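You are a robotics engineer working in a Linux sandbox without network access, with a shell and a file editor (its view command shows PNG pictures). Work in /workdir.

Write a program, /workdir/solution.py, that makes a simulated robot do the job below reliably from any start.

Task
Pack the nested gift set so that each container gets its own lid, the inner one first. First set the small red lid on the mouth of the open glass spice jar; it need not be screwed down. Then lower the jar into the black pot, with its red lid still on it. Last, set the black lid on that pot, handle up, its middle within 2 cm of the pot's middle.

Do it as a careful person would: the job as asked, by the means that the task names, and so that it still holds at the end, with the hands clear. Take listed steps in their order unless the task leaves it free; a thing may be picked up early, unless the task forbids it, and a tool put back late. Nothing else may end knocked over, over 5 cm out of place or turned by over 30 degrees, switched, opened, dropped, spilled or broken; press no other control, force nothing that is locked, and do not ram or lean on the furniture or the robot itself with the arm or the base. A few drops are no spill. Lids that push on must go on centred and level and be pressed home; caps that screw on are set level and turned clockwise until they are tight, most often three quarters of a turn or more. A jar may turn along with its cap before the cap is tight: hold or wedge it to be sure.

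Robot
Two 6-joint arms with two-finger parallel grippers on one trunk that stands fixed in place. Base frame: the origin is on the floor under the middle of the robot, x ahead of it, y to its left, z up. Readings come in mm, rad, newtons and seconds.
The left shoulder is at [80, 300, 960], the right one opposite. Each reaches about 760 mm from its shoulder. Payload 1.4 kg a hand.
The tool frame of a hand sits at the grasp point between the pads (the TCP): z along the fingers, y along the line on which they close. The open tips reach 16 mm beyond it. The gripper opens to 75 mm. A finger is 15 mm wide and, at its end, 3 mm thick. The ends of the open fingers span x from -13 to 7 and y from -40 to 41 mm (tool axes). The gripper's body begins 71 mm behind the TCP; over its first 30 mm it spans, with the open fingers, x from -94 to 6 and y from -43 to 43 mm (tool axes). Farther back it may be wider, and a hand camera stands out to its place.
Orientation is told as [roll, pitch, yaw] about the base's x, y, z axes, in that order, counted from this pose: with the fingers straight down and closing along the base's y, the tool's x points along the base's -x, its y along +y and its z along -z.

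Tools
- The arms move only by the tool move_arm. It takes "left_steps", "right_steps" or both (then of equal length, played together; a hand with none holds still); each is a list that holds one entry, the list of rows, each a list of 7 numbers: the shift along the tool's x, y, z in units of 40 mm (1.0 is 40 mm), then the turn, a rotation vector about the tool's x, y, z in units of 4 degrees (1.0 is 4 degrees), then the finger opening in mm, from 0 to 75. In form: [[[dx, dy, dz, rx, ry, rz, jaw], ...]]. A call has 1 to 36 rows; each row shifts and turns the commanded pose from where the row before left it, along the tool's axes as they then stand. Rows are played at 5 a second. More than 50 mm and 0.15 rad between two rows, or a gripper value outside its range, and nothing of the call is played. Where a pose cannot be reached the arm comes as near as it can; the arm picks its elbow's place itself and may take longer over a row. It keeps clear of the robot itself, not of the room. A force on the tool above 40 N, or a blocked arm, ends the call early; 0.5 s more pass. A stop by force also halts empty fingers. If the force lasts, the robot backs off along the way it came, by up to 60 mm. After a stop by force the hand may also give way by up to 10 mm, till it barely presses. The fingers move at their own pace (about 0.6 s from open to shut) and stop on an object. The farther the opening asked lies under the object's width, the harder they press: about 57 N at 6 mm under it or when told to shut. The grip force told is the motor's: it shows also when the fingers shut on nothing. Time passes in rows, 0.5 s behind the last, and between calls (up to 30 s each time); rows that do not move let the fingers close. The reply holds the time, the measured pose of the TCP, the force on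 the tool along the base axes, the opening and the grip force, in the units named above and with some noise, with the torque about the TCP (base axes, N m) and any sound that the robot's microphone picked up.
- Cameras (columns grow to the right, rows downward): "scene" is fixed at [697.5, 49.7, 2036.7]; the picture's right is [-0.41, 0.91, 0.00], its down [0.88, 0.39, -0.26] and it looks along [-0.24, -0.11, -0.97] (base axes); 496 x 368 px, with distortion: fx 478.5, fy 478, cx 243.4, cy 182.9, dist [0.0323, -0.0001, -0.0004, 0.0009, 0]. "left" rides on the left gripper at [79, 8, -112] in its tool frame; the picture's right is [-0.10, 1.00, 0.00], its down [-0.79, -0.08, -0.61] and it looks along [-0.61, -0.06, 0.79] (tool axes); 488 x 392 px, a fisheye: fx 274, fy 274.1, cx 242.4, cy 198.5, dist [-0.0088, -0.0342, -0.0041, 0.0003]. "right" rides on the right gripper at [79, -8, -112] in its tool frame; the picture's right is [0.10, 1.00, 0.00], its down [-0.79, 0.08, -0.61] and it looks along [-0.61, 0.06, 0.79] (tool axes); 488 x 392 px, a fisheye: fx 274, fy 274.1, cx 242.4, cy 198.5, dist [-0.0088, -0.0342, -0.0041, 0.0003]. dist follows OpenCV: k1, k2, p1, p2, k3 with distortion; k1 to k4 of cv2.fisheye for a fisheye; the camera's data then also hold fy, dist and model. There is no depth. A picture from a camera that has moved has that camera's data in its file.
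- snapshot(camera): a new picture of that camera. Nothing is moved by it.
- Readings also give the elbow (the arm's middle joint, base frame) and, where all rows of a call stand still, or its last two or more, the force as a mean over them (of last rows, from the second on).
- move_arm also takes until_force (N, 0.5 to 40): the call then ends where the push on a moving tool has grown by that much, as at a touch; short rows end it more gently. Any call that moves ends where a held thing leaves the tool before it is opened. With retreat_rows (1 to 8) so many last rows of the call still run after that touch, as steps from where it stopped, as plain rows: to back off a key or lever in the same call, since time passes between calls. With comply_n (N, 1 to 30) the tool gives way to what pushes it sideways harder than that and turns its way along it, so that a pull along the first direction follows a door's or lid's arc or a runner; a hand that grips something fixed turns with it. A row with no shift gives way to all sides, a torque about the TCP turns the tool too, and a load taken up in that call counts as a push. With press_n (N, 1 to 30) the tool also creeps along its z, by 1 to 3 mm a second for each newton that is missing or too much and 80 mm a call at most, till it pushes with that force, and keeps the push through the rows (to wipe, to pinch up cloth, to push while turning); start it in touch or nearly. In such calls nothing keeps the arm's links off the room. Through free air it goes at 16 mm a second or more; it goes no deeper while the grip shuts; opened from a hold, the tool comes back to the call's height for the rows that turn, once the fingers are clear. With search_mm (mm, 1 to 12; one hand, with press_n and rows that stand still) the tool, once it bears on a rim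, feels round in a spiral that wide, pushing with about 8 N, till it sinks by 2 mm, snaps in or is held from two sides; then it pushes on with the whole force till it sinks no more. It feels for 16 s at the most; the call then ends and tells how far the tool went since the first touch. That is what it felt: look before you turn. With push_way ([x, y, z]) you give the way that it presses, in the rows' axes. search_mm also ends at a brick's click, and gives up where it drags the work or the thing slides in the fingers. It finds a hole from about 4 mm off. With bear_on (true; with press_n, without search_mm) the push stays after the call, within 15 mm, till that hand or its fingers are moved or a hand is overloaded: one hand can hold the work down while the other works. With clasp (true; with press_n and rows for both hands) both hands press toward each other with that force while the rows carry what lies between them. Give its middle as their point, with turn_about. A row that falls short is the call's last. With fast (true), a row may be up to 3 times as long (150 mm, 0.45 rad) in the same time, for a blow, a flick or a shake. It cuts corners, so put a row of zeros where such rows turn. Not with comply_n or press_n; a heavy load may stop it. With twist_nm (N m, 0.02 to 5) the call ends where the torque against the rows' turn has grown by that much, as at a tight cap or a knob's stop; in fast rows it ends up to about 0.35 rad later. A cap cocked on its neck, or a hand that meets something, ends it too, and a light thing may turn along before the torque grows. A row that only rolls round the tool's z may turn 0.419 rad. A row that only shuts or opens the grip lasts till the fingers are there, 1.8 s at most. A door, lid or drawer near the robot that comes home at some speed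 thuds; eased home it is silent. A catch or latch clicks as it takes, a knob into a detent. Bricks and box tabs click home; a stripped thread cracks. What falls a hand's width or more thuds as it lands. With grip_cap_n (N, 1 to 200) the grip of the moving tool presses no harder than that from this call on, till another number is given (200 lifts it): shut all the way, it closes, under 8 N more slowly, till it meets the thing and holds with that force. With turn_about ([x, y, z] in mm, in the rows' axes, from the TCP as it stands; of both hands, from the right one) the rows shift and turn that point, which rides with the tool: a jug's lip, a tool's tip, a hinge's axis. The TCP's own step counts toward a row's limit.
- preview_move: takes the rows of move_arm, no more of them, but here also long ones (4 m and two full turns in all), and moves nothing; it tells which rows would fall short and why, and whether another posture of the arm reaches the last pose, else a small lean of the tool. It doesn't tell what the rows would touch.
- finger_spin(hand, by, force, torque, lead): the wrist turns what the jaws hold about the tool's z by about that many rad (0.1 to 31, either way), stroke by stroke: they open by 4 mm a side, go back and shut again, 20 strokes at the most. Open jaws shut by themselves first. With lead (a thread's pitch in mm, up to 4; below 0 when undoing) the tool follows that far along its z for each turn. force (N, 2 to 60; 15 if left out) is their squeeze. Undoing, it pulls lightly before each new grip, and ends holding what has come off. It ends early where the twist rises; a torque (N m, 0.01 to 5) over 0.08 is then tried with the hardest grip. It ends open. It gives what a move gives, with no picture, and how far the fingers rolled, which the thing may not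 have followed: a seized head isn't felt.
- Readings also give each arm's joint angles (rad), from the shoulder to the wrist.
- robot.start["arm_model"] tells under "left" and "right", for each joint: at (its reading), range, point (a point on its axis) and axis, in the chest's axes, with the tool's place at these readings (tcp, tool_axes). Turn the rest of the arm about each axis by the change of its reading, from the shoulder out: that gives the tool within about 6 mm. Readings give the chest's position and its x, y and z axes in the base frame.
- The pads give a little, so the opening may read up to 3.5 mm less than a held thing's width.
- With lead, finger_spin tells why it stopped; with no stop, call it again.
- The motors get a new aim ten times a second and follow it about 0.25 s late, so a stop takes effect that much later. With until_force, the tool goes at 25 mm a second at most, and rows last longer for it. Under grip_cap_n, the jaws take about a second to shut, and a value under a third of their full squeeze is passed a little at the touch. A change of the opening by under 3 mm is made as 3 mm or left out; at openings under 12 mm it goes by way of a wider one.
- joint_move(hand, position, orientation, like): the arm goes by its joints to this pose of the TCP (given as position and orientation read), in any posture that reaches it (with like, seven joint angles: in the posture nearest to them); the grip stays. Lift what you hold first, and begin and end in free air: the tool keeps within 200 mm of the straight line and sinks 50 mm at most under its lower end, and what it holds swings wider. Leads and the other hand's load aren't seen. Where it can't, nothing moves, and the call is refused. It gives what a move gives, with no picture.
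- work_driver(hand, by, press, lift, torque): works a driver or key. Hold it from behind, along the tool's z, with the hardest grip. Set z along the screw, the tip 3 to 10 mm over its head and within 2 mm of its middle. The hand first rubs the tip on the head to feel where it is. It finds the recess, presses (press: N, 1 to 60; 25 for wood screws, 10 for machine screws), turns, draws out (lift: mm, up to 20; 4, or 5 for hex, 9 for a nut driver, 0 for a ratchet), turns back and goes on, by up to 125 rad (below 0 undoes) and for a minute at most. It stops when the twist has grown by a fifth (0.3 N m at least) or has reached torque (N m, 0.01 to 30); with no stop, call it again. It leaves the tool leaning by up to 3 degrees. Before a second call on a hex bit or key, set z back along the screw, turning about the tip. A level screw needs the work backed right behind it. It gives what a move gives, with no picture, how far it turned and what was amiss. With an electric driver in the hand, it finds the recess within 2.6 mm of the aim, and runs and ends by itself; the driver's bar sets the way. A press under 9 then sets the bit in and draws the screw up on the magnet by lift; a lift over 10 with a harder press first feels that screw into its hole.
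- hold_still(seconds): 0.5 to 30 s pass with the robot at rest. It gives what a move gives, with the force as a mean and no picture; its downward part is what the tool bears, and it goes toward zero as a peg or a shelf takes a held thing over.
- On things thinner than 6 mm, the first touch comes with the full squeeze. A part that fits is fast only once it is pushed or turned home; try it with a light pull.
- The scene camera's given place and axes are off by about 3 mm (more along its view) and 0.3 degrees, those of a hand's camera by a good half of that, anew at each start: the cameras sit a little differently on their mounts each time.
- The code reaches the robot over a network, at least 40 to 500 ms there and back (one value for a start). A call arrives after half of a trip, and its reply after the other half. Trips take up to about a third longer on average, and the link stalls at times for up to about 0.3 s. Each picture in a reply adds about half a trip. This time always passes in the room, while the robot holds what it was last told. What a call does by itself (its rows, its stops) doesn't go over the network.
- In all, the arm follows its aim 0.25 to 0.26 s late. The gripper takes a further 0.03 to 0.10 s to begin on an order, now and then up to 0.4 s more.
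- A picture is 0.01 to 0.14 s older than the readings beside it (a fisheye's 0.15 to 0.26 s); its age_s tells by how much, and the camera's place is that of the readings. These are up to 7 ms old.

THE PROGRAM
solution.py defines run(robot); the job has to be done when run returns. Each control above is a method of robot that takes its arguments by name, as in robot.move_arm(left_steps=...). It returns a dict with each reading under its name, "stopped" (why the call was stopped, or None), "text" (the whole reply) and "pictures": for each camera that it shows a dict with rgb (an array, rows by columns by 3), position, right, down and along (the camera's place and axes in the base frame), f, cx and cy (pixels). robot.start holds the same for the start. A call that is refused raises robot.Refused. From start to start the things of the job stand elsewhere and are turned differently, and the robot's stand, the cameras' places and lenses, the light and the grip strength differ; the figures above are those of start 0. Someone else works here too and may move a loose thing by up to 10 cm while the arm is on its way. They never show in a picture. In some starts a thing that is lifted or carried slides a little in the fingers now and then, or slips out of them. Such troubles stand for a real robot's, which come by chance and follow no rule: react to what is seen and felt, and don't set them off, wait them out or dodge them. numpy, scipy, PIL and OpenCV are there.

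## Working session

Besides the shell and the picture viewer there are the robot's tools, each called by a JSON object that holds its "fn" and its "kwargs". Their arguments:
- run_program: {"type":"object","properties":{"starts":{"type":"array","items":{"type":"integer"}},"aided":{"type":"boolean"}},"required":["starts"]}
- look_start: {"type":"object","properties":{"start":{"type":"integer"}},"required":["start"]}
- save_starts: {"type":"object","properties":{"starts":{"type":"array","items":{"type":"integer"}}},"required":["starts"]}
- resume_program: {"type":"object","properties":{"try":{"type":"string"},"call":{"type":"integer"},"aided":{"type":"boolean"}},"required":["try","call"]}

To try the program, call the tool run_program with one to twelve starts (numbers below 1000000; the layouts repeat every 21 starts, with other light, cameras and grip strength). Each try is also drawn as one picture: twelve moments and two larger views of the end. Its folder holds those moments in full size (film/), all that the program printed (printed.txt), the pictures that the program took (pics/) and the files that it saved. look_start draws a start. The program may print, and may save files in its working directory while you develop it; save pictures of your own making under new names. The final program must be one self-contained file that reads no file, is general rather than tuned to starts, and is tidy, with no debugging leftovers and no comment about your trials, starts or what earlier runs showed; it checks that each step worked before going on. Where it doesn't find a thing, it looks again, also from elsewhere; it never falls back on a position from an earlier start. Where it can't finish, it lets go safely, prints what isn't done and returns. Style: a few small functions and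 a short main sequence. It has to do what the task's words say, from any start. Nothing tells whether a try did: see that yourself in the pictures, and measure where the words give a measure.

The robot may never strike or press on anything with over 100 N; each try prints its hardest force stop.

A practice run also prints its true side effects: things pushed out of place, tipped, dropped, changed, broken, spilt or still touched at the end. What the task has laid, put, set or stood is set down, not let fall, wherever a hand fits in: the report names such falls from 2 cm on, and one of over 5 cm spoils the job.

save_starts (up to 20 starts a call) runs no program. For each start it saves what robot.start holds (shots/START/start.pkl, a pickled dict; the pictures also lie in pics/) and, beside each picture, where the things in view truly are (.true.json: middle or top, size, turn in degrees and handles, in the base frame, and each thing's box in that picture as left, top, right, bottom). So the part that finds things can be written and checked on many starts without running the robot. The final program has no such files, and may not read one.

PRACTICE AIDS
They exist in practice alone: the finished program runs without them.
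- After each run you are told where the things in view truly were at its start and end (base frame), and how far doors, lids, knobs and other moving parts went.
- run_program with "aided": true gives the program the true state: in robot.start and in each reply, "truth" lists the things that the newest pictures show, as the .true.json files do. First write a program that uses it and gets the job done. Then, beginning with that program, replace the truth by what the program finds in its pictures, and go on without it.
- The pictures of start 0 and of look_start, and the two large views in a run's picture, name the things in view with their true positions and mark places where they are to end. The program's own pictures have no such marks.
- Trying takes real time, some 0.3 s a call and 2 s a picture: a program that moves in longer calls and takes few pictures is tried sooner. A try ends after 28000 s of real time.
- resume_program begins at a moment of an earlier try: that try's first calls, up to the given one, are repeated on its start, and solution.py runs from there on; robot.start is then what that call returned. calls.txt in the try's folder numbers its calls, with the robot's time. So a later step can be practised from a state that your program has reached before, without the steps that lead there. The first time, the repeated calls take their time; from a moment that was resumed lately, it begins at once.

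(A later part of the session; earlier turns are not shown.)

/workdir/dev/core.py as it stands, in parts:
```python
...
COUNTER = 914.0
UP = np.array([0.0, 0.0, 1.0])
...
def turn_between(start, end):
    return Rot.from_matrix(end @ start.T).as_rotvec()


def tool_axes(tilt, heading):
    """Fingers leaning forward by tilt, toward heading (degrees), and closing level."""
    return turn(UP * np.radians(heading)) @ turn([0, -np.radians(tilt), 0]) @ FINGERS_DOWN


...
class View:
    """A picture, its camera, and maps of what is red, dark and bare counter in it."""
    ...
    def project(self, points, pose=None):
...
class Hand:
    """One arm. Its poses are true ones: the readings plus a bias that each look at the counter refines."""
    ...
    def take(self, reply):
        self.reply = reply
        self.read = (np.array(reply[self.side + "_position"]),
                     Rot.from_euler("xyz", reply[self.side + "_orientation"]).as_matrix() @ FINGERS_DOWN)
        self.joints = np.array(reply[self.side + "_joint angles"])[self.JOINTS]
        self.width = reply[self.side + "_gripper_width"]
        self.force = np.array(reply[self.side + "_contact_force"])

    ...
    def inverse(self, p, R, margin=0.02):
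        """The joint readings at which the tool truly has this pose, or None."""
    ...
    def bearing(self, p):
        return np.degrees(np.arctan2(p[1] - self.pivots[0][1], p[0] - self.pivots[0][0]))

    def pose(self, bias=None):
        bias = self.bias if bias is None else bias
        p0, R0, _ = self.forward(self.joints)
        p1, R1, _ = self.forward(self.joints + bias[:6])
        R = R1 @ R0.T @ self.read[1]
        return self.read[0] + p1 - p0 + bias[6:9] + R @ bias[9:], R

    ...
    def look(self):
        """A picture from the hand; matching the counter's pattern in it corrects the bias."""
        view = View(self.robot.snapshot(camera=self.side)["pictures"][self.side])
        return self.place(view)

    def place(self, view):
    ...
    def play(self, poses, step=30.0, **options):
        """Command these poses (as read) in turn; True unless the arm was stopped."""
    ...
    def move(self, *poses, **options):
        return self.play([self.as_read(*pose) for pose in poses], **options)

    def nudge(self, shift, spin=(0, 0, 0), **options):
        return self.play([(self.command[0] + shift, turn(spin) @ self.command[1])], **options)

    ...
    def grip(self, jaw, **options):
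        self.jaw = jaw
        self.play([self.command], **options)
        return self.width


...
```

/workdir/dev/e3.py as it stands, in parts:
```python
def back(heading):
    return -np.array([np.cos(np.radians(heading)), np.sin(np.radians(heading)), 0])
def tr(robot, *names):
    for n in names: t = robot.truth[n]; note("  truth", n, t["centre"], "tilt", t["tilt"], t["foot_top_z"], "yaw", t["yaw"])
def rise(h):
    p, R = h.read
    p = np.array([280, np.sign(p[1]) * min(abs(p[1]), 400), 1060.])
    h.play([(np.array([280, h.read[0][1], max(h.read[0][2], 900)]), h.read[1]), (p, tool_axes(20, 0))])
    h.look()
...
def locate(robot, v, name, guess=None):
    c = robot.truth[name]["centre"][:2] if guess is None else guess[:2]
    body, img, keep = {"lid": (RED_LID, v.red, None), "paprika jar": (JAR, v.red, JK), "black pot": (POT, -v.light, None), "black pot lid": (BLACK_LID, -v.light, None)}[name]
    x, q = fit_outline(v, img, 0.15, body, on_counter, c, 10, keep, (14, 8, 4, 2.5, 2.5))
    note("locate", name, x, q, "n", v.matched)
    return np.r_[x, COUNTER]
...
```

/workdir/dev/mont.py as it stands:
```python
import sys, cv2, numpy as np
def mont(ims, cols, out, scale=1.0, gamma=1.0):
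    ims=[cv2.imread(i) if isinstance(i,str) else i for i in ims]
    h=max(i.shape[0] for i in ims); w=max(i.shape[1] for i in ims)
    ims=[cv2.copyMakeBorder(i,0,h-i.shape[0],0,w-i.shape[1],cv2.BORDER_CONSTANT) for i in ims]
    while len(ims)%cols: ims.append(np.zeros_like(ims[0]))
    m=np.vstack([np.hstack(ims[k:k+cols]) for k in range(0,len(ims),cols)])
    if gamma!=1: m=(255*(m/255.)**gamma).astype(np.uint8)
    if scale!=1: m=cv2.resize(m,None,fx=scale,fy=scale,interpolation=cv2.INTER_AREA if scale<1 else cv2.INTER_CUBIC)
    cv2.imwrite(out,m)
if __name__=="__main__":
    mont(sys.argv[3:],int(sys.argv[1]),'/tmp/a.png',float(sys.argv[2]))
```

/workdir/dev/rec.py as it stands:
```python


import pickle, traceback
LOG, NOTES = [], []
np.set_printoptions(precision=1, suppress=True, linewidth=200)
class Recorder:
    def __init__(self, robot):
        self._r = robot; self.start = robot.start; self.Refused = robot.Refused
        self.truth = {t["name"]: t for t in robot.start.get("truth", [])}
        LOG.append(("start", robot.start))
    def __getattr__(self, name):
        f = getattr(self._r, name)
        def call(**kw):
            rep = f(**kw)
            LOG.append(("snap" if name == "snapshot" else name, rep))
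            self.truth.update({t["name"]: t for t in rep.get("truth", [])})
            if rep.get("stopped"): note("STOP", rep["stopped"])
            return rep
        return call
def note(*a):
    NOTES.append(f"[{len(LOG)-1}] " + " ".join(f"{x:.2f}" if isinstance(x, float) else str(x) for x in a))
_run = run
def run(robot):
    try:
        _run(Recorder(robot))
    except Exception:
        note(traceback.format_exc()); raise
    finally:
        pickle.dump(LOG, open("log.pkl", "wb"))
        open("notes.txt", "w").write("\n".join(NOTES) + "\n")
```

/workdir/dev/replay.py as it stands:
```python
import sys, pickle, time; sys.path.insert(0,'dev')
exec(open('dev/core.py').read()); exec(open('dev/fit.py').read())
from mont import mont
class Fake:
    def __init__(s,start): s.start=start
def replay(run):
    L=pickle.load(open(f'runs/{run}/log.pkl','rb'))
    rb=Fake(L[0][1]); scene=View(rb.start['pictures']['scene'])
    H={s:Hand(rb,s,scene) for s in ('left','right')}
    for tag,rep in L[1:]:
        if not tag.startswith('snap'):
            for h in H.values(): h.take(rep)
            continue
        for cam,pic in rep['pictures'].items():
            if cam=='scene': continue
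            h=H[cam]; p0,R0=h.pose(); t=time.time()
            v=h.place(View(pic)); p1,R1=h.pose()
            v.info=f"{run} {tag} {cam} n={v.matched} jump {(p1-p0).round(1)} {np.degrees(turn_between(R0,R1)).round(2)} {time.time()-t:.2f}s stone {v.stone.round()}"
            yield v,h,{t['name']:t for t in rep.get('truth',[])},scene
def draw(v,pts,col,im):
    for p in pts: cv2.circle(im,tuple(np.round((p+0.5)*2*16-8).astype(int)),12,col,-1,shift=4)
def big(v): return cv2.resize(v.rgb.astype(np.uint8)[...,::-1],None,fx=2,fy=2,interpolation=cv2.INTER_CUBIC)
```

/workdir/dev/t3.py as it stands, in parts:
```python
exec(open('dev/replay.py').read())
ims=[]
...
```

{"fn": "run_program", "kwargs": {"starts": [13], "aided": true}}

```text
start 13: the program ran to its end; ended at 175 s after 157 calls; force stops 0; side effects: none; picture: runs/008_start13/film.png
truly, at the start (base frame, mm): lid middle [510.0, -270.0, 923.0], turned -90.0 degrees; paprika jar middle [693.0, -126.0, 964.0], turned -176.0 degrees; black pot middle [448.0, -115.0, 983.0], turned -64.0 degrees; black pot lid middle [507.0, 226.0, 949.0], turned 161.0 degrees
truly, at the end (base frame, mm): lid middle [510.0, -270.0, 923.0], turned -90.0 degrees; paprika jar middle [693.0, -126.0, 964.0], turned -176.0 degrees; black pot middle [448.0, -115.0, 983.0], turned -64.0 degrees; black pot lid middle [507.0, 226.0, 949.0], turned 161.0 degrees; white enamel bowl middle [715.0, -525.0, 953.0], turned -90.0 degrees; lemon middle [690.0, -710.0, 942.0], turned -60.0 degrees; peeled shrimp middle [918.0, -544.0, 933.0]
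```

```bash
cd /workdir; d=$(ls -dt runs/*/ | head -1); cat $d/notes.txt
```

```text
[1] dq down [ -0.  -12.2  58.4 -46.1  -0.    0. ] fwd [ -0.   48.3 -70.3  22.   -0.   -0. ]
[14] 0.60 1.01 x [-0.9 -0.4  0.1  0.7  0.5  0.8  0.4 -0.1  0.   0.2  0.4 -0.5] 
        y [ 0.1  0.1 -0.2  0.   0.1  0.1  0.2 -0.4  0.   0.4  0.1  0.2] 
        z [23.8 23.9 20.  17.2 12.7  8.2  5.7  4.1  2.6  0.2 -2.1 -4.4] [ 0.3 -0.4  4.4]
[27] 0.60 1.01 x [-0.6 -0.3  0.3  0.6  0.2  1.1  0.4  0.4  0.8 -0.6 -0.6 -0.4] 
        y [-0.1 -0.1  0.1 -0.3  0.1  0.2 -0.2  0.1  0.   0.1  0.4  0. ] 
        z [24.9 23.1 21.7 17.6 12.2 10.5  6.9  4.3  2.2 -0.3 -1.9 -3.7] [ 0.3 -0.2  3.7]
[40] 0.60 5 x [-0.8  0.  -0.2  0.6  0.2  0.3  0.8  0.4  0.   0.3  0.5 -0.3] 
        y [ 0.6  0.3  0.  -0.3  0.  -0.5 -0.1  0.3 -0.1 -0.4  0.2  0. ] 
        z [25.1 25.1 21.  19.4 14.2 11.   7.4  3.9  3.2  0.3 -1.8 -4.1] [-0.1 -1.4  4.1]
[53] 0.60 5 x [-0.9 -0.3  0.5  0.7  0.2  0.2  0.4  0.2  0.4 -0.4 -0.1  0.1] 
        y [-0.4 -0.2 -0.1  0.5  0.5  0.4  0.2  0.4  0.2  0.2  0.   0.2] 
        z [26.1 25.8 21.5 17.1 12.2  8.5  6.3  5.   3.1  0.9 -1.4 -4. ] [-0.  -0.8  4. ]
[66] 0.30 1.01 x [-1.1 -1.4 -0.3  0.1  0.7  0.8  1.1  0.7  0.8 -0.3  0.2  0.4] 
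        y [ 0.   0.3  0.2 -0.2  0.3  0.1  0.   0.   0.5  0.   0.2  0.4] 
        z [26.6 24.9 20.3 18.3 15.9 10.4  8.4  5.   2.9  0.9 -0.9 -3.2] [-0.5 -1.   3.2]
[79] 0.30 1.01 x [-1.9 -1.7 -0.7  0.   0.2  0.7  0.9  0.8  1.4  0.5  0.5  0. ] 
        y [ 0.4  0.6  0.4 -0.2  0.2  0.2  0.1  0.1  0.4  0.6  0.5  0.5] 
        z [24.7 24.4 22.5 20.3 15.3 13.6  9.3  5.6  2.9  1.  -0.3 -2.1] [ 0.5 -1.6  2.1]
[79] dq down [  0.  -11.4  57.4 -46.    0.   -0. ] fwd [  1.1  49.7 -74.4  24.7   0.6   0.9]
[92] 0.60 1.01 x [-0.6 -0.7 -0.4  0.4  0.6  0.6  0.6  0.4  0.5  0.1 -0.1  0. ] 
        y [ 1.1  0.1 -0.2 -0.1 -0.3  0.1 -0.1 -0.2  0.1  0.   0.1 -0.2] 
        z [25.7 24.8 24.1 20.  16.9 12.7  6.6  4.6  1.5  0.  -1.  -3.2] [ 0.4 -2.2  3.2]
[105] 0.60 1.01 x [-1.6 -1.3 -0.3  0.7  1.   1.3  0.5  1.  -0.1 -0.1  1.1 -0.4] 
        y [ 0.5  0.2  0.3  0.1  0.1  0.   0.3  0.5 -0.1  0.  -0.2  0.1] 
        z [25.7 24.2 24.1 21.9 17.3 13.3  6.7  4.5  2.1  0.6  0.1 -3.9] [ 0.5 -1.6  3.9]
[118] 0.60 5 x [-0.8 -0.7 -0.2 -0.1  0.3  0.6  1.2  0.4  0.8  0.   0.6 -0.3] 
        y [ 0.8 -0.1  0.3  0.1 -0.2  0.   0.1 -0.3  0.6 -0.1 -0.2 -0.1] 
        z [26.1 25.3 23.5 20.  15.2 13.3  9.7  4.3  2.2  0.3 -1.9 -3.8] [ 0.1 -1.3  3.8]
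[131] 0.60 5 x [-1.2 -0.8 -0.2  0.3  0.4  0.5  0.3  1.2  0.2  0.7 -0.4  0. ] 
        y [ 0.7  0.5  0.1  0.1 -0.2  0.4 -0.1  0.1 -0.2 -0.4  0.3  0.3] 
        z [25.6 25.7 23.3 20.8 16.2 13.4  8.5  5.7  1.9  0.3 -2.2 -3.8] [ 0.4 -1.4  3.8]
[144] 0.30 1.01 x [-1.3 -1.4 -1.3 -0.6  0.2  0.2  0.4  1.2  0.7 -0.1  0.   0.5] 
        y [ 0.6  0.7  0.1  0.4  0.1  0.2  0.2  0.3 -0.5  0.5  0.3  0.6] 
        z [27.  23.5 21.3 17.8 14.9 11.   8.6  5.2  1.6 -0.5 -2.1 -4.7] [ 0.5 -1.7  4.7]
[157] 0.30 1.01 x [-2.5 -1.6 -1.2 -0.7 -0.1  0.3  0.3  0.9  0.7  0.5  0.   0.4] 
        y [ 0.7  0.7  0.8  0.4  0.   0.3  0.2 -0.3 -0.1  0.1  0.2  0. ] 
        z [26.2 25.  23.6 18.8 16.8 13.9  8.8  7.2  1.8 -1.  -3.2 -4.6] [ 1.4 -1.1  4.6]
```

```bash
cd /workdir; python - <<'E'
s=open('dev/e3.py').read()
s=s[:s.index('def run(robot)')]+'''
def glide(h, P, R, step=2.0, log=None, stall=4):
    zs = []
    for k in range(60):
        p, Rn = h.pose(); zs.append(p[2])
        if log: note(log, p - P, h.force, "lag", h.read[0][2] - h.command[0][2])
        if p[2] < P[2] + 0.5 * step: return True
        if k > stall + 2 and zs[-stall - 1] - zs[-1] < 1.0: return False
        h.nudge(np.r_[0.6 * (P - p)[:2], -step], 0.3 * turn_between(Rn, R))
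'''
open('dev/ecommon.py','w').write(s)
E
cat > dev/e6.py <<'E'
def run(robot):
    scene = View(robot.start["pictures"]["scene"])
    h = Hand(robot, "right", scene)
    rise(h)
    h.move((np.array([480, -400, 1040.]), tool_axes(30, -12))); h.look()
    R = tool_axes(65, -12); P = np.array([590, -410, 914 + 75.])
    h.move((P + UP * 30, R)); h.look(); h.move((P, R))
    ok = glide(h, P - UP * 55, R, 3); note("camera test", ok, h.pose()[0], h.force, np.degrees(np.arccos(-h.pose()[1][2, 2])))
    snap = robot.snapshot(camera="scene")
    h.move((P + UP * 60, R), (np.array([420, -350, 1060.]), tool_axes(30, 0)))
    h = Hand(robot, "left", scene)
    rise(h)
    lid = np.array(robot.truth["black pot lid"]["centre"]); lid[2] = COUNTER
    hd = -3; R = tool_axes(50, hd)
    h.move((lid + back(hd) * 110 + UP * 150, tool_axes(30, hd)))
    v = h.look(); lid = locate(robot, v, "black pot lid"); pot = locate(robot, v, "black pot")
    P = lid + UP * 64
    h.move((P + UP * 45 + back(hd) * 20, R)); v = h.look(); lid = locate(robot, v, "black pot lid", lid); P = lid + UP * 64
    h.move((P + UP * 15, R)); glide(h, P, R); note("at", h.pose()[0] - lid); h.look()
    note("width", h.grip(0), robot.hold_still(seconds=0.6)["left_contact_force"]); h.look(); tr(robot, "black pot lid")
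    h.move((P + UP * 40, R), step=8); note("lifted", h.pose()[0] - lid, h.force); h.look(); tr(robot, "black pot lid"); note(h.pose()[0] - lid, np.degrees(turn_between(R, h.pose()[1])))
    hd = h.bearing(pot); R2 = tool_axes(50, hd); Q = pot + UP * (138 + 64)
    h.move((np.array([470, 250, 1150.]), tool_axes(50, -10)), step=15); v = h.look(); tr(robot, "black pot lid"); note(v.matched, h.pose()[0], h.force); pot = locate(robot, v, "black pot", pot); Q = pot + UP * (138 + 64)
    h.move((Q + UP * 30, R2), step=15); v = h.look(); tr(robot, "black pot lid"); note(v.matched, h.pose()[0] - Q)
    ok = glide(h, Q - UP * 35, R2, 3, "down"); h.look(); tr(robot, "black pot lid", "black pot")
    h.grip(60); h.look(); tr(robot, "black pot lid", "black pot")
    h.nudge(back(hd) * 60 + UP * 40); h.look(); tr(robot, "black pot lid", "black pot")
    h.move((np.array([400, 250, 1150.]), tool_axes(45, -20))); h.look(); robot.snapshot(camera="scene")
E
cat dev/core.py dev/fit.py dev/ecommon.py dev/e6.py dev/rec.py > solution.py
```

```text
(no output)
```

{"fn": "run_program", "kwargs": {"starts": [7], "aided": true}}

```text
start 7: the program ran to its end; ended at 72 s after 74 calls; force stops 0; side effects: none; picture: runs/009_start7/film.png
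truly, at the start (base frame, mm): lid middle [510.0, -220.0, 923.0], turned -90.0 degrees; paprika jar middle [586.0, -282.0, 964.0], turned -10.0 degrees; black pot middle [434.0, -29.0, 983.0], turned -113.0 degrees; black pot lid middle [564.0, 308.0, 949.0], turned 177.0 degrees
truly, at the end (base frame, mm): lid middle [510.0, -220.0, 923.0], turned -90.0 degrees; paprika jar middle [586.0, -282.0, 964.0], turned -10.0 degrees; black pot middle [434.0, -36.0, 983.0], turned -110.0 degrees; black pot lid middle [433.0, -34.0, 1081.0], turned 140.0 degrees; white enamel bowl middle [715.0, -475.0, 953.0], turned -90.0 degrees; lemon middle [690.0, -660.0, 942.0], turned -60.0 degrees
```

```bash
cd /workdir; d=$(ls -dt runs/*/ | head -1); cat $d/notes.txt; python dev/mont.py 3 1 $(ls $d/pics/*left.png | tail -n 9)
```

```text
[25] camera test False [ 589.9 -410.2  952.8] [-1.7  1.   9.9] 64.99
[31] locate black pot lid [562.9 317. ] 0.57 n 140
[31] locate black pot [430.6 -18.3] 0.22 n 140
[33] locate black pot lid [563.7 318.7] 0.30 n 84
[43] at [-0.8 -1.8 63.2]
[46] width 11.50 [-0.1, -0.9, 0.2]
[47]   truth black pot lid [564.0, 309.0, 949.0] tilt 0 [914.0, 984.0] yaw 177.00
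[48] lifted [-16.4  -0.6  76.4] [ 3.3  0.  -3.4]
[49]   truth black pot lid [545.0, 308.0, 961.0] tilt 5 [919.0, 1004.0] yaw 177.00
[49] [-16.8   0.   74.6] [-0.3  6.4  0. ]
[51]   truth black pot lid [461.0, 243.0, 1090.0] tilt 5 [1047.0, 1132.0] yaw 170.00
[51] 13 [ 463.   253.6 1118.1] [ 1.7  1.  -7.7]
[51] locate black pot [438.4 -29.6] 0.26 n 13
[53]   truth black pot lid [431.0, -33.0, 1092.0] tilt 4 [1049.0, 1135.0] yaw 140.00
[53] 22 [-4.7  8.1  3.5]
[53] down [-4.7  8.1 38.5] [ -6.2   7.5 -12.4] lag -25.27
[54] down [-4.2  6.6 38.1] [ 8.5 -4.8  6.4] lag -22.57
[55] down [-4.2  7.2 36.5] [-3.1  4.8 -3. ] lag -21.17
[56] down [-1.6  6.2 34.8] [ 3.2 -0.8  5. ] lag -19.87
[57] down [-0.8  4.7 33.1] [1.6 0.9 3.2] lag -18.67
[58] down [ 1.8  1.8 31.5] [ 3.3 -2.   7.1] lag -17.17
[59] down [ 1.9  0.3 30.3] [2.1 0.9 4.8] lag -15.27
[60] down [ 0.3  0.7 29.5] [-0.2  1.5  4.3] lag -13.07
[61] down [-0.2  0.3 29.4] [ 3.3 -1.4  8.2] lag -10.17
[62] down [-0.4 -0.  28.3] [-8.1  7.3 -4.3] lag -8.27
[63] down [-0.4  0.2 28.2] [-5.5  4.9  1.6] lag -5.37
[64] down [ 0.1 -0.3 28.2] [-0.7  2.6  5.3] lag -2.27
[65] down [ 0.2 -0.5 28. ] [-5.4  6.5  0.9] lag 0.53
[66] down [ 1.2 -0.5 27.9] [-7.8  8.2 -2.2] lag 3.53
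[67]   truth black pot lid [438.0, -41.0, 1083.0] tilt 2 [1045.0, 1121.0] yaw 140.00
[67]   truth black pot [435.0, -37.0, 985.0] tilt 2 [912.0, 1058.0] yaw -110.00
[69]   truth black pot lid [433.0, -34.0, 1081.0] tilt 0 [1046.0, 1116.0] yaw 140.00
[69]   truth black pot [434.0, -36.0, 983.0] tilt 0 [914.0, 1052.0] yaw -110.00
[71]   truth black pot lid [433.0, -34.0, 1081.0] tilt 0 [1046.0, 1116.0] yaw 140.00
[71]   truth black pot [434.0, -36.0, 983.0] tilt 0 [914.0, 1052.0] yaw -110.00
```

View /tmp/a.png

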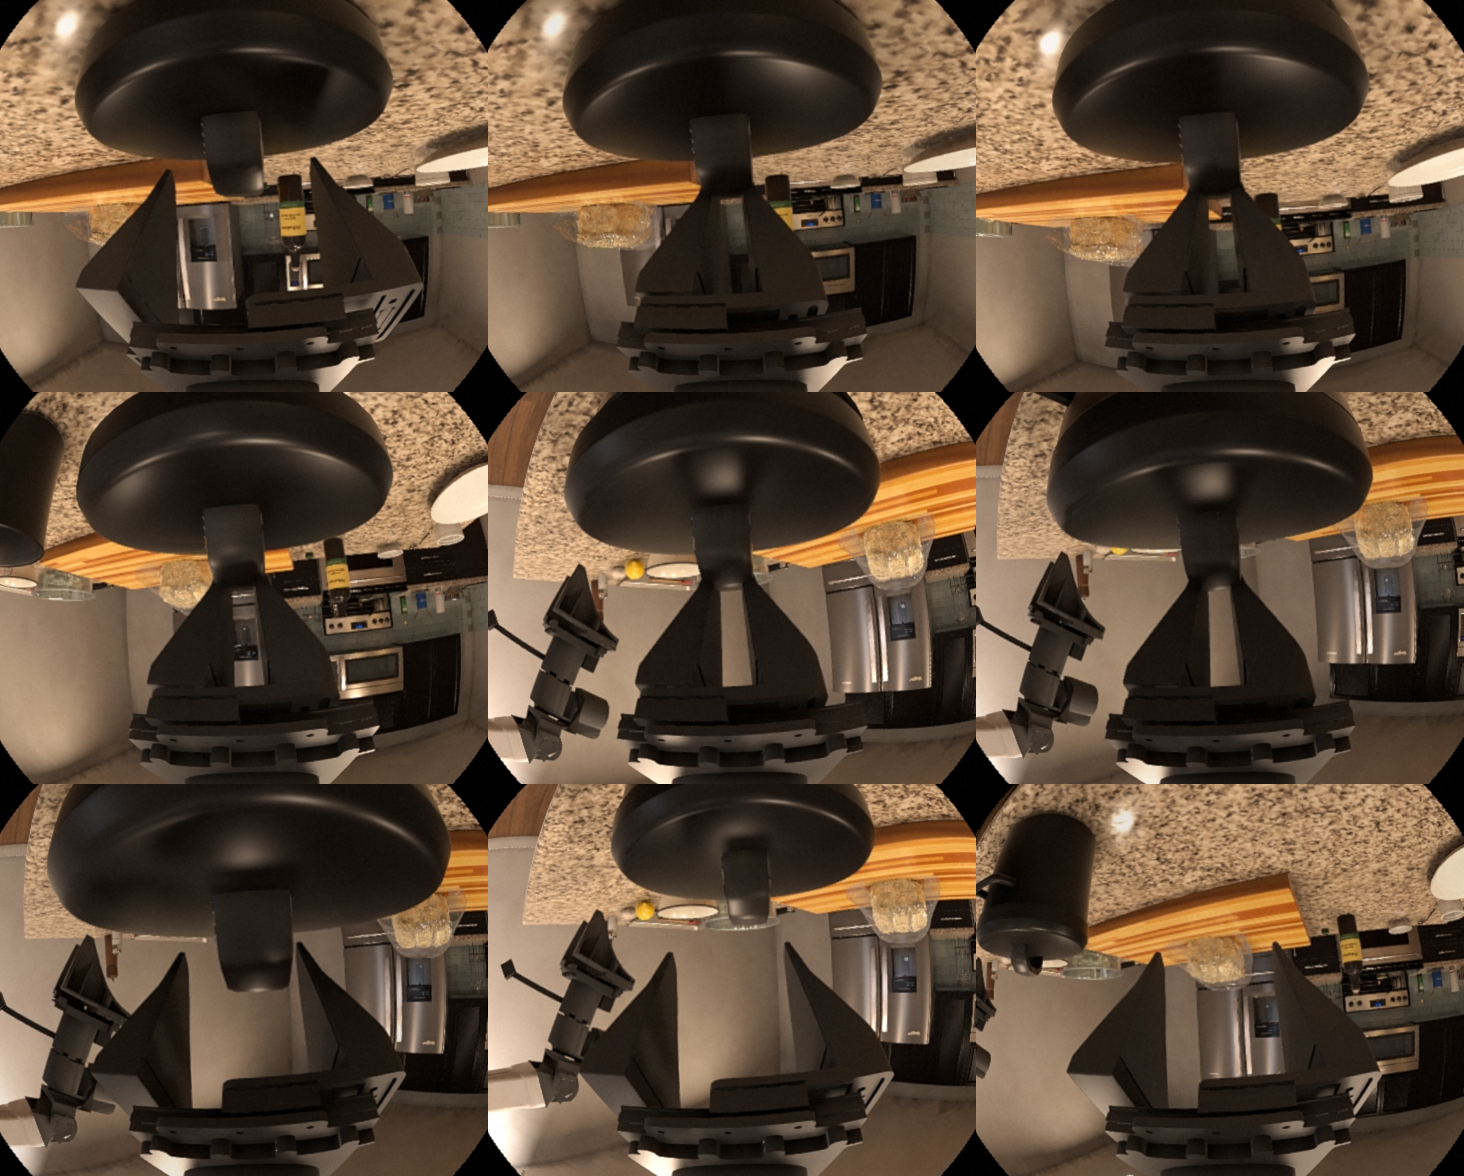

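```bash
cd /workdir; cat > dev/t4.py <<'E'
exec(open('dev/replay.py').read())
L=pickle.load(open('runs/009_start7/log.pkl','rb'))
rb=Fake(L[0][1]); scene=View(rb.start['pictures']['scene'])
H={s:Hand(rb,s,scene) for s in ('left','right')}
for i,(tag,rep) in enumerate(L[1:],1):
    if tag!='snap':
        for h in H.values(): h.take(rep)
        continue
    for cam,pic in rep['pictures'].items():
        if cam=='scene': continue
        v=H[cam].place(View(pic))
    if i==71: break
p,R=H['right'].pose()
xs=np.arange(-130,130,.33); ss=np.arange(260,-30,-.33)
X,S=np.meshgrid(xs,ss)
P=p+X[...,None]*R[:,0]-S[...,None]*R[:,2]
uv=v.project(P).astype(np.float32)
im=cv2.remap((255*(v.rgb/255)**.6).astype(np.uint8),uv,None,cv2.INTER_CUBIC)[...,::-1].copy()
for x in range(-120,121,20):
    c=int((x+130)/.33); cv2.line(im,(c,0),(c,2000),(0,255,0) if x==0 else (90,140,90),1); cv2.putText(im,str(x),(c+2,12),0,.4,(0,0,255))
for s in range(-20,260,20):
    r=int((260-s)/.33); cv2.line(im,(0,r),(2000,r),(0,255,0) if s==0 else (90,140,90),1); cv2.putText(im,str(s),(2,r-2),0,.4,(0,0,255))
print((v.p-p)@R)
cv2.imwrite('/tmp/a.png',im)
E
python dev/t4.py
```

```text
[  56.5755296   431.15932304 -131.54890806]
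```

View /tmp/a.png

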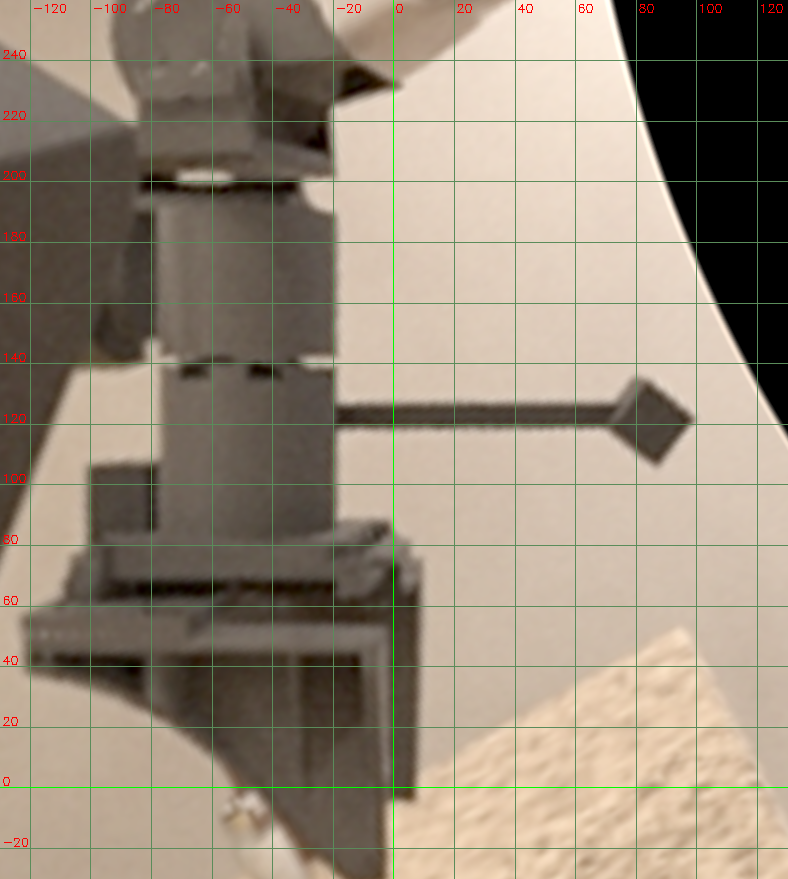

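```bash
cd /workdir
cat > dev/e7.py <<'E'
def run(robot):
    scene = View(robot.start["pictures"]["scene"])
    H = {s: Hand(robot, s, scene) for s in ("left", "right")}
    T = {n: np.r_[t["centre"][:2], COUNTER] for n, t in robot.truth.items()}
    for s, sg in (("left", 1), ("right", -1)):
        h = H[s]; p, R = h.read
        h.play([(np.array([285, p[1], max(p[2], 1030)]), R), (np.array([300, 300. * sg, 1170]), tool_axes(38, -8 * sg))])
        note(s, h.look().matched, h.look().matched)
    robot.snapshot(camera="scene")
    h = H["left"]; c = T["black pot lid"]; hd = h.bearing(c)
    for tilt, b, z in ((35, 60, 170), (50, 20, 125)):
        P = c + back(hd) * b + UP * z
        while h.inverse(P, tool_axes(tilt, hd)) is None: tilt += 2
        h.move((P, tool_axes(tilt, hd))); note("black", tilt, h.look().matched)
    h.move((np.array([300, 300., 1170]), tool_axes(38, -8)))
    h = H["right"]
    for n, b, z, t0, dh in (("lid", 40, 150, 28, 0), ("paprika jar", 70, 160, 35, 0), ("paprika jar", 70, 160, 35, -30), ("black pot", 150, 215, 35, 0)):
        c = T[n]; hd = h.bearing(c) + dh; P = c + back(hd) * b + UP * z; tilt = t0
        while h.inverse(P, tool_axes(tilt, hd)) is None: tilt += 2
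        h.move((P, tool_axes(tilt, hd))); note(n, tilt, h.look().matched)
E
cat dev/core.py dev/fit.py dev/ecommon.py dev/e7.py dev/rec.py > solution.py
```

```text
(no output)
```

{"fn": "run_program", "kwargs": {"starts": [42,43,44,45,47,48,52,53,55,56,58,61], "aided": true}}

```text
start 42: the program ran to its end; ended at 21 s after 20 calls; force stops 0; side effects: none; picture: runs/010_start42/film.png
truly, at the start (base frame, mm): lid middle [510.0, -270.0, 923.0], turned -90.0 degrees; paprika jar middle [660.0, -295.0, 964.0], turned 3.0 degrees; black pot middle [596.0, 0.0, 983.0], turned 175.0 degrees; black pot lid middle [570.0, 275.0, 949.0], turned -20.0 degrees
truly, at the end (base frame, mm): lid middle [510.0, -270.0, 923.0], turned -90.0 degrees; paprika jar middle [660.0, -295.0, 964.0], turned 3.0 degrees; black pot middle [596.0, 0.0, 983.0], turned 175.0 degrees; black pot lid middle [570.0, 275.0, 949.0], turned -20.0 degrees

start 43: the program ran to its end; ended at 21 s after 20 calls; force stops 1, the hardest at 45 N; side effects: none; picture: runs/010_start43/film.png
truly, at the start (base frame, mm): lid middle [510.0, -270.0, 923.0], turned -90.0 degrees; paprika jar middle [635.0, -165.0, 964.0], turned -174.0 degrees; black pot middle [433.0, -41.0, 983.0], turned -6.0 degrees; black pot lid middle [560.0, 241.0, 949.0], turned -39.0 degrees
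truly, at the end (base frame, mm): lid middle [510.0, -270.0, 923.0], turned -90.0 degrees; paprika jar middle [635.0, -165.0, 964.0], turned -174.0 degrees; black pot middle [433.0, -41.0, 983.0], turned -6.0 degrees; black pot lid middle [478.0, 294.0, 949.0], turned -36.0 degrees

start 44: the program ran to its end; ended at 21 s after 20 calls; force stops 1, the hardest at 44 N; side effects: none; picture: runs/010_start44/film.png
truly, at the start (base frame, mm): lid middle [510.0, -270.0, 923.0], turned -90.0 degrees; paprika jar middle [650.0, -195.0, 964.0], turned -142.0 degrees; black pot middle [465.0, -69.0, 983.0], turned 127.0 degrees; black pot lid middle [431.0, 226.0, 949.0], turned -135.0 degrees
truly, at the end (base frame, mm): lid middle [510.0, -270.0, 923.0], turned -90.0 degrees; paprika jar middle [650.0, -195.0, 964.0], turned -142.0 degrees; black pot middle [465.0, -69.0, 983.0], turned 127.0 degrees; black pot lid middle [431.0, 226.0, 949.0], turned -135.0 degrees

start 45: the program ran to its end; ended at 23 s after 20 calls; force stops 0; side effects: none; picture: runs/010_start45/film.png
truly, at the start (base frame, mm): lid middle [510.0, -270.0, 923.0], turned -90.0 degrees; paprika jar middle [669.0, -261.0, 964.0], turned -142.0 degrees; black pot middle [493.0, -15.0, 983.0], turned -2.0 degrees; black pot lid middle [547.0, 324.0, 949.0], turned -62.0 degrees
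truly, at the end (base frame, mm): lid middle [510.0, -270.0, 923.0], turned -90.0 degrees; paprika jar middle [669.0, -261.0, 964.0], turned -142.0 degrees; black pot middle [493.0, -15.0, 983.0], turned -2.0 degrees; black pot lid middle [547.0, 324.0, 949.0], turned -62.0 degrees

start 47: the program ran to its end; ended at 31 s after 20 calls; force stops 0; side effects: none; picture: runs/010_start47/film.png
truly, at the start (base frame, mm): lid middle [560.0, -220.0, 923.0], turned -90.0 degrees; paprika jar middle [699.0, -269.0, 964.0], turned -116.0 degrees; black pot middle [498.0, -27.0, 983.0], turned -108.0 degrees; black pot lid middle [668.0, 270.0, 949.0], turned -16.0 degrees
truly, at the end (base frame, mm): lid middle [560.0, -220.0, 923.0], turned -90.0 degrees; paprika jar middle [699.0, -269.0, 964.0], turned -116.0 degrees; black pot middle [498.0, -27.0, 983.0], turned -108.0 degrees; black pot lid middle [668.0, 270.0, 949.0], turned -16.0 degrees

start 48: the program ran to its end; ended at 20 s after 20 calls; force stops 0; side effects: none; picture: runs/010_start48/film.png
truly, at the start (base frame, mm): lid middle [510.0, -270.0, 923.0], turned -90.0 degrees; paprika jar middle [571.0, -159.0, 964.0], turned -29.0 degrees; black pot middle [574.0, -6.0, 983.0], turned -88.0 degrees; black pot lid middle [434.0, 237.0, 949.0], turned 92.0 degrees
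truly, at the end (base frame, mm): lid middle [510.0, -270.0, 923.0], turned -90.0 degrees; paprika jar middle [571.0, -159.0, 964.0], turned -29.0 degrees; black pot middle [574.0, -6.0, 983.0], turned -88.0 degrees; black pot lid middle [434.0, 237.0, 949.0], turned 92.0 degrees

start 52: the program ran to its end; ended at 24 s after 20 calls; force stops 0; side effects: none; picture: runs/010_start52/film.png
truly, at the start (base frame, mm): lid middle [510.0, -270.0, 923.0], turned -90.0 degrees; paprika jar middle [684.0, -229.0, 964.0], turned 156.0 degrees; black pot middle [582.0, -22.0, 983.0], turned 141.0 degrees; black pot lid middle [539.0, 309.0, 949.0], turned -94.0 degrees
truly, at the end (base frame, mm): lid middle [510.0, -270.0, 923.0], turned -90.0 degrees; paprika jar middle [684.0, -229.0, 964.0], turned 156.0 degrees; black pot middle [582.0, -22.0, 983.0], turned 141.0 degrees; black pot lid middle [539.0, 309.0, 949.0], turned -94.0 degrees

start 53: the program ran to its end; ended at 32 s after 20 calls; force stops 0; side effects: none; picture: runs/010_start53/film.png
truly, at the start (base frame, mm): lid middle [560.0, -320.0, 923.0], turned -90.0 degrees; paprika jar middle [692.0, -388.0, 964.0], turned -105.0 degrees; black pot middle [472.0, -41.0, 983.0], turned 98.0 degrees; black pot lid middle [690.0, 274.0, 949.0], turned -66.0 degrees
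truly, at the end (base frame, mm): lid middle [560.0, -320.0, 923.0], turned -90.0 degrees; paprika jar middle [692.0, -388.0, 964.0], turned -105.0 degrees; black pot middle [472.0, -41.0, 983.0], turned 98.0 degrees; black pot lid middle [690.0, 274.0, 949.0], turned -66.0 degrees

start 55: the program ran to its end; ended at 26 s after 20 calls; force stops 0; side effects: none; picture: runs/010_start55/film.png
truly, at the start (base frame, mm): lid middle [510.0, -270.0, 923.0], turned -90.0 degrees; paprika jar middle [693.0, -126.0, 964.0], turned -176.0 degrees; black pot middle [448.0, -115.0, 983.0], turned -64.0 degrees; black pot lid middle [507.0, 226.0, 949.0], turned 161.0 degrees
truly, at the end (base frame, mm): lid middle [510.0, -270.0, 923.0], turned -90.0 degrees; paprika jar middle [693.0, -126.0, 964.0], turned -176.0 degrees; black pot middle [448.0, -115.0, 983.0], turned -64.0 degrees; black pot lid middle [507.0, 226.0, 949.0], turned 161.0 degrees

start 56: the program ran to its end; ended at 31 s after 20 calls; force stops 0; side effects: none; picture: runs/010_start56/film.png
truly, at the start (base frame, mm): lid middle [560.0, -270.0, 923.0], turned -90.0 degrees; paprika jar middle [737.0, -302.0, 964.0], turned -53.0 degrees; black pot middle [515.0, -59.0, 983.0], turned 99.0 degrees; black pot lid middle [652.0, 264.0, 949.0], turned 131.0 degrees
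truly, at the end (base frame, mm): lid middle [560.0, -270.0, 923.0], turned -90.0 degrees; paprika jar middle [737.0, -302.0, 964.0], turned -53.0 degrees; black pot middle [515.0, -59.0, 983.0], turned 99.0 degrees; black pot lid middle [652.0, 264.0, 949.0], turned 131.0 degrees

start 58: the program ran to its end; ended at 21 s after 20 calls; force stops 0; side effects: none; picture: runs/010_start58/film.png
truly, at the start (base frame, mm): lid middle [510.0, -170.0, 923.0], turned -90.0 degrees; paprika jar middle [620.0, -166.0, 964.0], turned -161.0 degrees; black pot middle [453.0, -1.0, 983.0], turned 1.0 degrees; black pot lid middle [528.0, 359.0, 949.0], turned 38.0 degrees
truly, at the end (base frame, mm): lid middle [510.0, -170.0, 923.0], turned -90.0 degrees; paprika jar middle [620.0, -166.0, 964.0], turned -161.0 degrees; black pot middle [453.0, -1.0, 983.0], turned 1.0 degrees; black pot lid middle [528.0, 359.0, 949.0], turned 38.0 degrees

start 61: the program ran to its end; ended at 23 s after 20 calls; force stops 0; side effects: none; picture: runs/010_start61/film.png
truly, at the start (base frame, mm): lid middle [510.0, -270.0, 923.0], turned -90.0 degrees; paprika jar middle [565.0, -339.0, 964.0], turned -118.0 degrees; black pot middle [616.0, 33.0, 983.0], turned 172.0 degrees; black pot lid middle [539.0, 325.0, 949.0], turned -19.0 degrees
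truly, at the end (base frame, mm): paprika jar middle [565.0, -339.0, 964.0], turned -118.0 degrees; black pot middle [616.0, 33.0, 983.0], turned 172.0 degrees; black pot lid middle [539.0, 325.0, 949.0], turned -19.0 degrees
```

```bash
cd /workdir; for s in 43 44; do cat runs/010_start$s/notes.txt | tr '\n' ';'; echo; done; python - <<'E'
import pickle
for s in (43,44):
    L=pickle.load(open(f'runs/010_start{s}/log.pkl','rb'))
    for i,(t,r) in enumerate(L):
        if r.get('stopped'): print(s,i,r['clock'],r['right_position'],r['right_orientation'],r['right_contact_force'],r['right_joint angles'],r['left_position'],r['left_contact_force'],r['left_joint angles'])
        if t=='snap' and s==43: print(i,[x['centre'] for x in r['truth'] if x['name']=='black pot lid'],end=' ')
    print()
E
for s in 42 45 47 48 52 53 55 56 58 61; do cut -d' ' -f2- runs/010_start$s/notes.txt | tr '\n' ';'; echo; done
```

```text
[3] left 101 100;[6] right 140 140;[9] black 35 112;[11] black 50 83;[14] lid 28 174;[15] STOP stopped in row 3 (right hand): the force on the tool passed its limit at 45 N (the readings are from after the stop); the commanded pose is now the measured one;[16] paprika jar 39 162;[18] paprika jar 47 42;[20] black pot 35 55;
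[3] left 63 63;[6] right 87 88;[9] black 35 91;[11] black 50 72;[13] STOP stopped in row 7 (right hand): the force on the tool passed its limit at 44 N (the readings are from after the stop); the commanded pose is now the measured one;[14] lid 28 74;[16] paprika jar 41 59;[18] paprika jar 47 41;[20] black pot 35 60;
2 [[560.0, 241.0, 949.0]] 3 [[560.0, 241.0, 949.0]] 5 [[560.0, 241.0, 949.0]] 6 [[560.0, 241.0, 949.0]] 7 [[560.0, 241.0, 949.0]] 9 [[560.0, 241.0, 949.0]] 11 [[518.0, 268.0, 949.0]] 14 [[478.0, 294.0, 949.0]] 43 15 14.8 [331.8, -443.0, 936.1] [-0.11, 0.237, 0.028] [1.2, -0.7, 5.0] [-0.335, 0.461, 0.0, 1.499, 1.367, 1.756, -0.358] [310.3, 297.5, 1163.4] [0.2, -0.8, 0.8] [-0.037, -0.244, 0.0, 1.33, 1.433, 1.454, -0.183]
16 [[478.0, 294.0, 949.0]] 18 [[478.0, 294.0, 949.0]] 20 [[478.0, 294.0, 949.0]] 
44 13 12.1 [306.8, -460.3, 938.2] [-0.049, 0.279, 0.026] [0.1, 0.1, 1.4] [-0.421, 0.449, 0.0, 1.522, 1.403, 1.735, -0.436] [299.9, 297.1, 1174.5] [0.1, -0.5, -0.1] [-0.028, -0.304, 0.0, 1.342, 1.417, 1.487, -0.096]

left 71 66;right 100 99;black 35 67;black 50 44;lid 28 182;paprika jar 41 70;paprika jar 49 47;black pot 39 47;
left 75 73;right 122 119;black 35 133;black 50 92;lid 28 165;paprika jar 41 94;paprika jar 49 45;black pot 35 75;
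left 57 57;right 89 90;black 45 84;black 50 85;lid 28 119;paprika jar 47 61;paprika jar 55 41;black pot 35 47;
left 78 78;right 71 70;black 35 87;black 50 59;lid 28 105;paprika jar 35 86;paprika jar 35 61;black pot 35 54;
left 99 98;right 127 128;black 35 93;black 50 75;lid 28 165;paprika jar 41 0;paprika jar 49 50;black pot 35 75;
left 82 82;right 97 97;black 51 0;black 52 58;lid 28 188;paprika jar 45 99;paprika jar 53 54;black pot 35 81;
left 88 89;right 79 79;black 35 99;black 50 67;lid 28 119;paprika jar 49 17;paprika jar 59 0;black pot 35 64;
left 68 68;right 82 84;black 45 52;black 50 0;lid 28 148;paprika jar 55 0;paprika jar 63 0;black pot 35 79;
left 84 84;right 107 107;black 35 142;black 50 98;lid 28 96;paprika jar 35 90;paprika jar 41 89;black pot 35 46;
left 80 81;right 142 143;black 35 92;black 50 71;lid 28 185;paprika jar 35 149;paprika jar 35 153;black pot 43 42;
```

```bash
cd /workdir; python - <<'E'
import pickle
for s in (44,43,45):
    L=pickle.load(open(f'runs/010_start{s}/log.pkl','rb'))
    for i,(t,r) in enumerate(L[:18]):
        if t!='snap': print(s,i,r['clock'],r['right_position'],r['right_orientation'],r['right_joint angles'],r['left_position'], [l for l in r['text'].split('\n') if not l.startswith(('left_','right_','chest','clock','left joints','right joints','truth'))])
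E
```

```text
44 0 0.0 [237.5, -462.1, 1033.9] [-0.003, -0.002, -0.004] [-0.632, 0.024, 0.0, 1.585, 1.529, 1.573, -0.628] [306.4, 297.4, 1032.7] []
44 1 2.1 [237.5, -462.1, 1034.0] [-0.003, -0.002, -0.004] [-0.63, 0.024, 0.0, 1.585, 1.529, 1.573, -0.628] [300.1, 301.0, 1165.6] []
44 4 3.8 [270.1, -461.4, 1032.9] [-0.005, -0.005, -0.004] [-0.565, 0.124, 0.0, 1.482, 1.531, 1.573, -0.562] [300.1, 301.2, 1165.7] ['right hand out of reach, approached as far as the arm can: row 2 (row 2: joint 4 at its end (1 is at the shoulder); short by 12.0 mm and 0.0 rad)']
44 8 6.1 [270.3, -461.1, 1033.0] [-0.005, -0.005, -0.004] [-0.564, 0.124, 0.0, 1.48, 1.531, 1.573, -0.56] [372.1, 236.2, 1092.6] []
44 10 7.6 [270.4, -461.1, 1033.1] [-0.005, -0.005, -0.004] [-0.564, 0.124, 0.0, 1.48, 1.531, 1.573, -0.56] [410.3, 224.5, 1043.7] []
44 12 9.9 [270.5, -461.2, 1033.1] [-0.005, -0.005, -0.002] [-0.564, 0.124, 0.0, 1.48, 1.531, 1.573, -0.56] [299.7, 296.8, 1174.3] []
44 13 12.1 [306.8, -460.3, 938.2] [-0.049, 0.279, 0.026] [-0.421, 0.449, 0.0, 1.522, 1.403, 1.735, -0.436] [299.9, 297.1, 1174.5] ['stops so far: 1, the hardest at 44 N', 'stopped in row 7 (right hand): the force on the tool passed its limit at 44 N (the readings are from after the stop); the commanded pose is now the measured one']
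44 15 15.8 [584.8, -216.3, 1073.8] [-0.058, -0.729, 0.234] [0.166, 0.634, 0.0, 0.73, 1.047, 1.583, -0.051] [299.8, 297.2, 1174.5] ['stops so far: 1, the hardest at 44 N']
44 17 17.9 [589.1, -180.5, 1072.0] [-0.051, -0.848, -0.281] [0.337, 0.693, 0.0, 0.679, 1.047, 2.065, 0.45] [299.8, 297.1, 1174.5] ['stops so far: 1, the hardest at 44 N']
43 0 0.0 [236.8, -462.5, 1034.2] [-0.007, 0.0, -0.005] [-0.632, 0.024, 0.0, 1.585, 1.529, 1.576, -0.627] [305.3, 302.6, 1033.3] []
43 1 2.1 [236.8, -462.4, 1034.2] [-0.007, 0.0, -0.005] [-0.632, 0.024, 0.0, 1.585, 1.529, 1.576, -0.627] [298.3, 300.2, 1166.6] []
43 4 4.1 [284.4, -450.4, 1040.1] [-0.005, -0.047, 0.009] [-0.52, 0.12, 0.0, 1.449, 1.527, 1.55, -0.529] [298.6, 300.2, 1167.4] ['right hand out of reach, approached as far as the arm can: row 3 (row 3: joint 4 at its end (1 is at the shoulder); short by 11.0 mm and 0.017 rad)']
43 8 7.2 [284.4, -450.5, 1040.3] [-0.005, -0.049, 0.009] [-0.52, 0.12, 0.0, 1.449, 1.527, 1.55, -0.529] [499.4, 246.1, 1073.5] []
43 10 8.6 [284.5, -450.4, 1040.4] [-0.005, -0.049, 0.009] [-0.52, 0.12, 0.0, 1.449, 1.527, 1.55, -0.529] [546.6, 240.3, 1030.7] []
43 12 11.4 [284.5, -450.4, 1040.5] [-0.005, -0.049, 0.009] [-0.52, 0.12, 0.0, 1.449, 1.527, 1.55, -0.529] [309.4, 297.9, 1163.5] []
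43 13 13.4 [340.8, -444.5, 926.7] [-0.077, 0.16, -0.019] [-0.363, 0.454, 0.0, 1.518, 1.295, 1.696, -0.342] [309.4, 297.9, 1163.6] []
43 15 14.8 [331.8, -443.0, 936.1] [-0.11, 0.237, 0.028] [-0.335, 0.461, 0.0, 1.499, 1.367, 1.756, -0.358] [310.3, 297.5, 1163.4] ['stops so far: 1, the hardest at 45 N', 'stopped in row 3 (right hand): the force on the tool passed its limit at 45 N (the readings are from after the stop); the commanded pose is now the measured one']
43 17 18.6 [580.8, -149.0, 1075.5] [0.0, -0.868, -0.318] [0.401, 0.688, 0.0, 0.679, 1.049, 2.098, 0.517] [310.2, 297.5, 1163.4] ['stops so far: 1, the hardest at 45 N']
45 0 0.0 [243.5, -468.3, 1034.9] [-0.033, -0.033, -0.003] [-0.632, 0.021, 0.0, 1.581, 1.494, 1.58, -0.628] [297.0, 244.3, 1034.0] []
45 1 2.1 [243.8, -468.2, 1034.9] [-0.033, -0.033, -0.002] [-0.632, 0.021, 0.0, 1.581, 1.494, 1.58, -0.628] [300.2, 300.6, 1167.9] []
45 4 5.6 [299.9, -299.9, 1166.3] [0.007, -0.649, 0.133] [-0.056, -0.283, 0.0, 1.346, 1.44, 1.45, -0.152] [300.3, 300.6, 1169.3] []
45 8 8.8 [299.9, -299.6, 1167.7] [0.005, -0.655, 0.135] [-0.054, -0.286, 0.0, 1.346, 1.436, 1.45, -0.152] [482.3, 322.4, 1067.4] []
45 10 10.6 [299.9, -299.6, 1167.7] [0.005, -0.655, 0.136] [-0.054, -0.286, 0.0, 1.346, 1.436, 1.45, -0.152] [531.8, 323.3, 1022.9] []
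45 12 13.3 [299.9, -299.5, 1167.7] [0.005, -0.655, 0.136] [-0.054, -0.286, 0.0, 1.346, 1.436, 1.45, -0.152] [306.4, 299.8, 1158.2] []
45 13 15.5 [480.0, -276.2, 1080.7] [0.044, -0.581, 0.025] [0.04, 0.269, 0.0, 1.173, 1.119, 1.536, 0.014] [306.4, 299.8, 1158.3] []
45 15 17.5 [600.2, -263.5, 1088.9] [0.051, -0.805, 0.017] [0.058, 0.614, 0.0, 0.74, 0.981, 1.548, 0.028] [306.4, 299.8, 1158.4] []
45 17 19.5 [609.6, -227.4, 1104.0] [0.196, -0.929, -0.62] [0.236, 0.644, 0.0, 0.695, 0.958, 2.054, 0.536] [306.4, 299.7, 1158.5] []
```

```bash
cd /workdir
cat > dev/t5.py <<'E'
exec(open('dev/replay.py').read())
import glob
out={}
for d in sorted(glob.glob('runs/010_*')):
    run=d[5:]; L=pickle.load(open(d+'/log.pkl','rb'))
    vs=[]
    for v,h,T,scene in replay(run):
        v.tool=h.pose(); v.T=T; v.side=h.side; vs.append(v)
    sc=View(L[7][1]['pictures']['scene'])
    out[run]=dict(views=vs,scene0=scene,scene1=sc,T={t['name']:t for t in L[0][1]['truth']})
pickle.dump(out,open('/tmp/d10.pkl','wb'))
ims=[]
for run in ('010_start42','010_start52','010_start55','010_start56'):
    o=out[run]; ims+=[o['views'][0].rgb[:230,:,::-1].astype(np.uint8),o['views'][2].rgb[:230,:,::-1].astype(np.uint8),o['views'][4].rgb[:230,:,::-1].astype(np.uint8)]
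mont(ims,3,'/tmp/a.png')
E
python dev/t5.py
```

```text
(no output)
```

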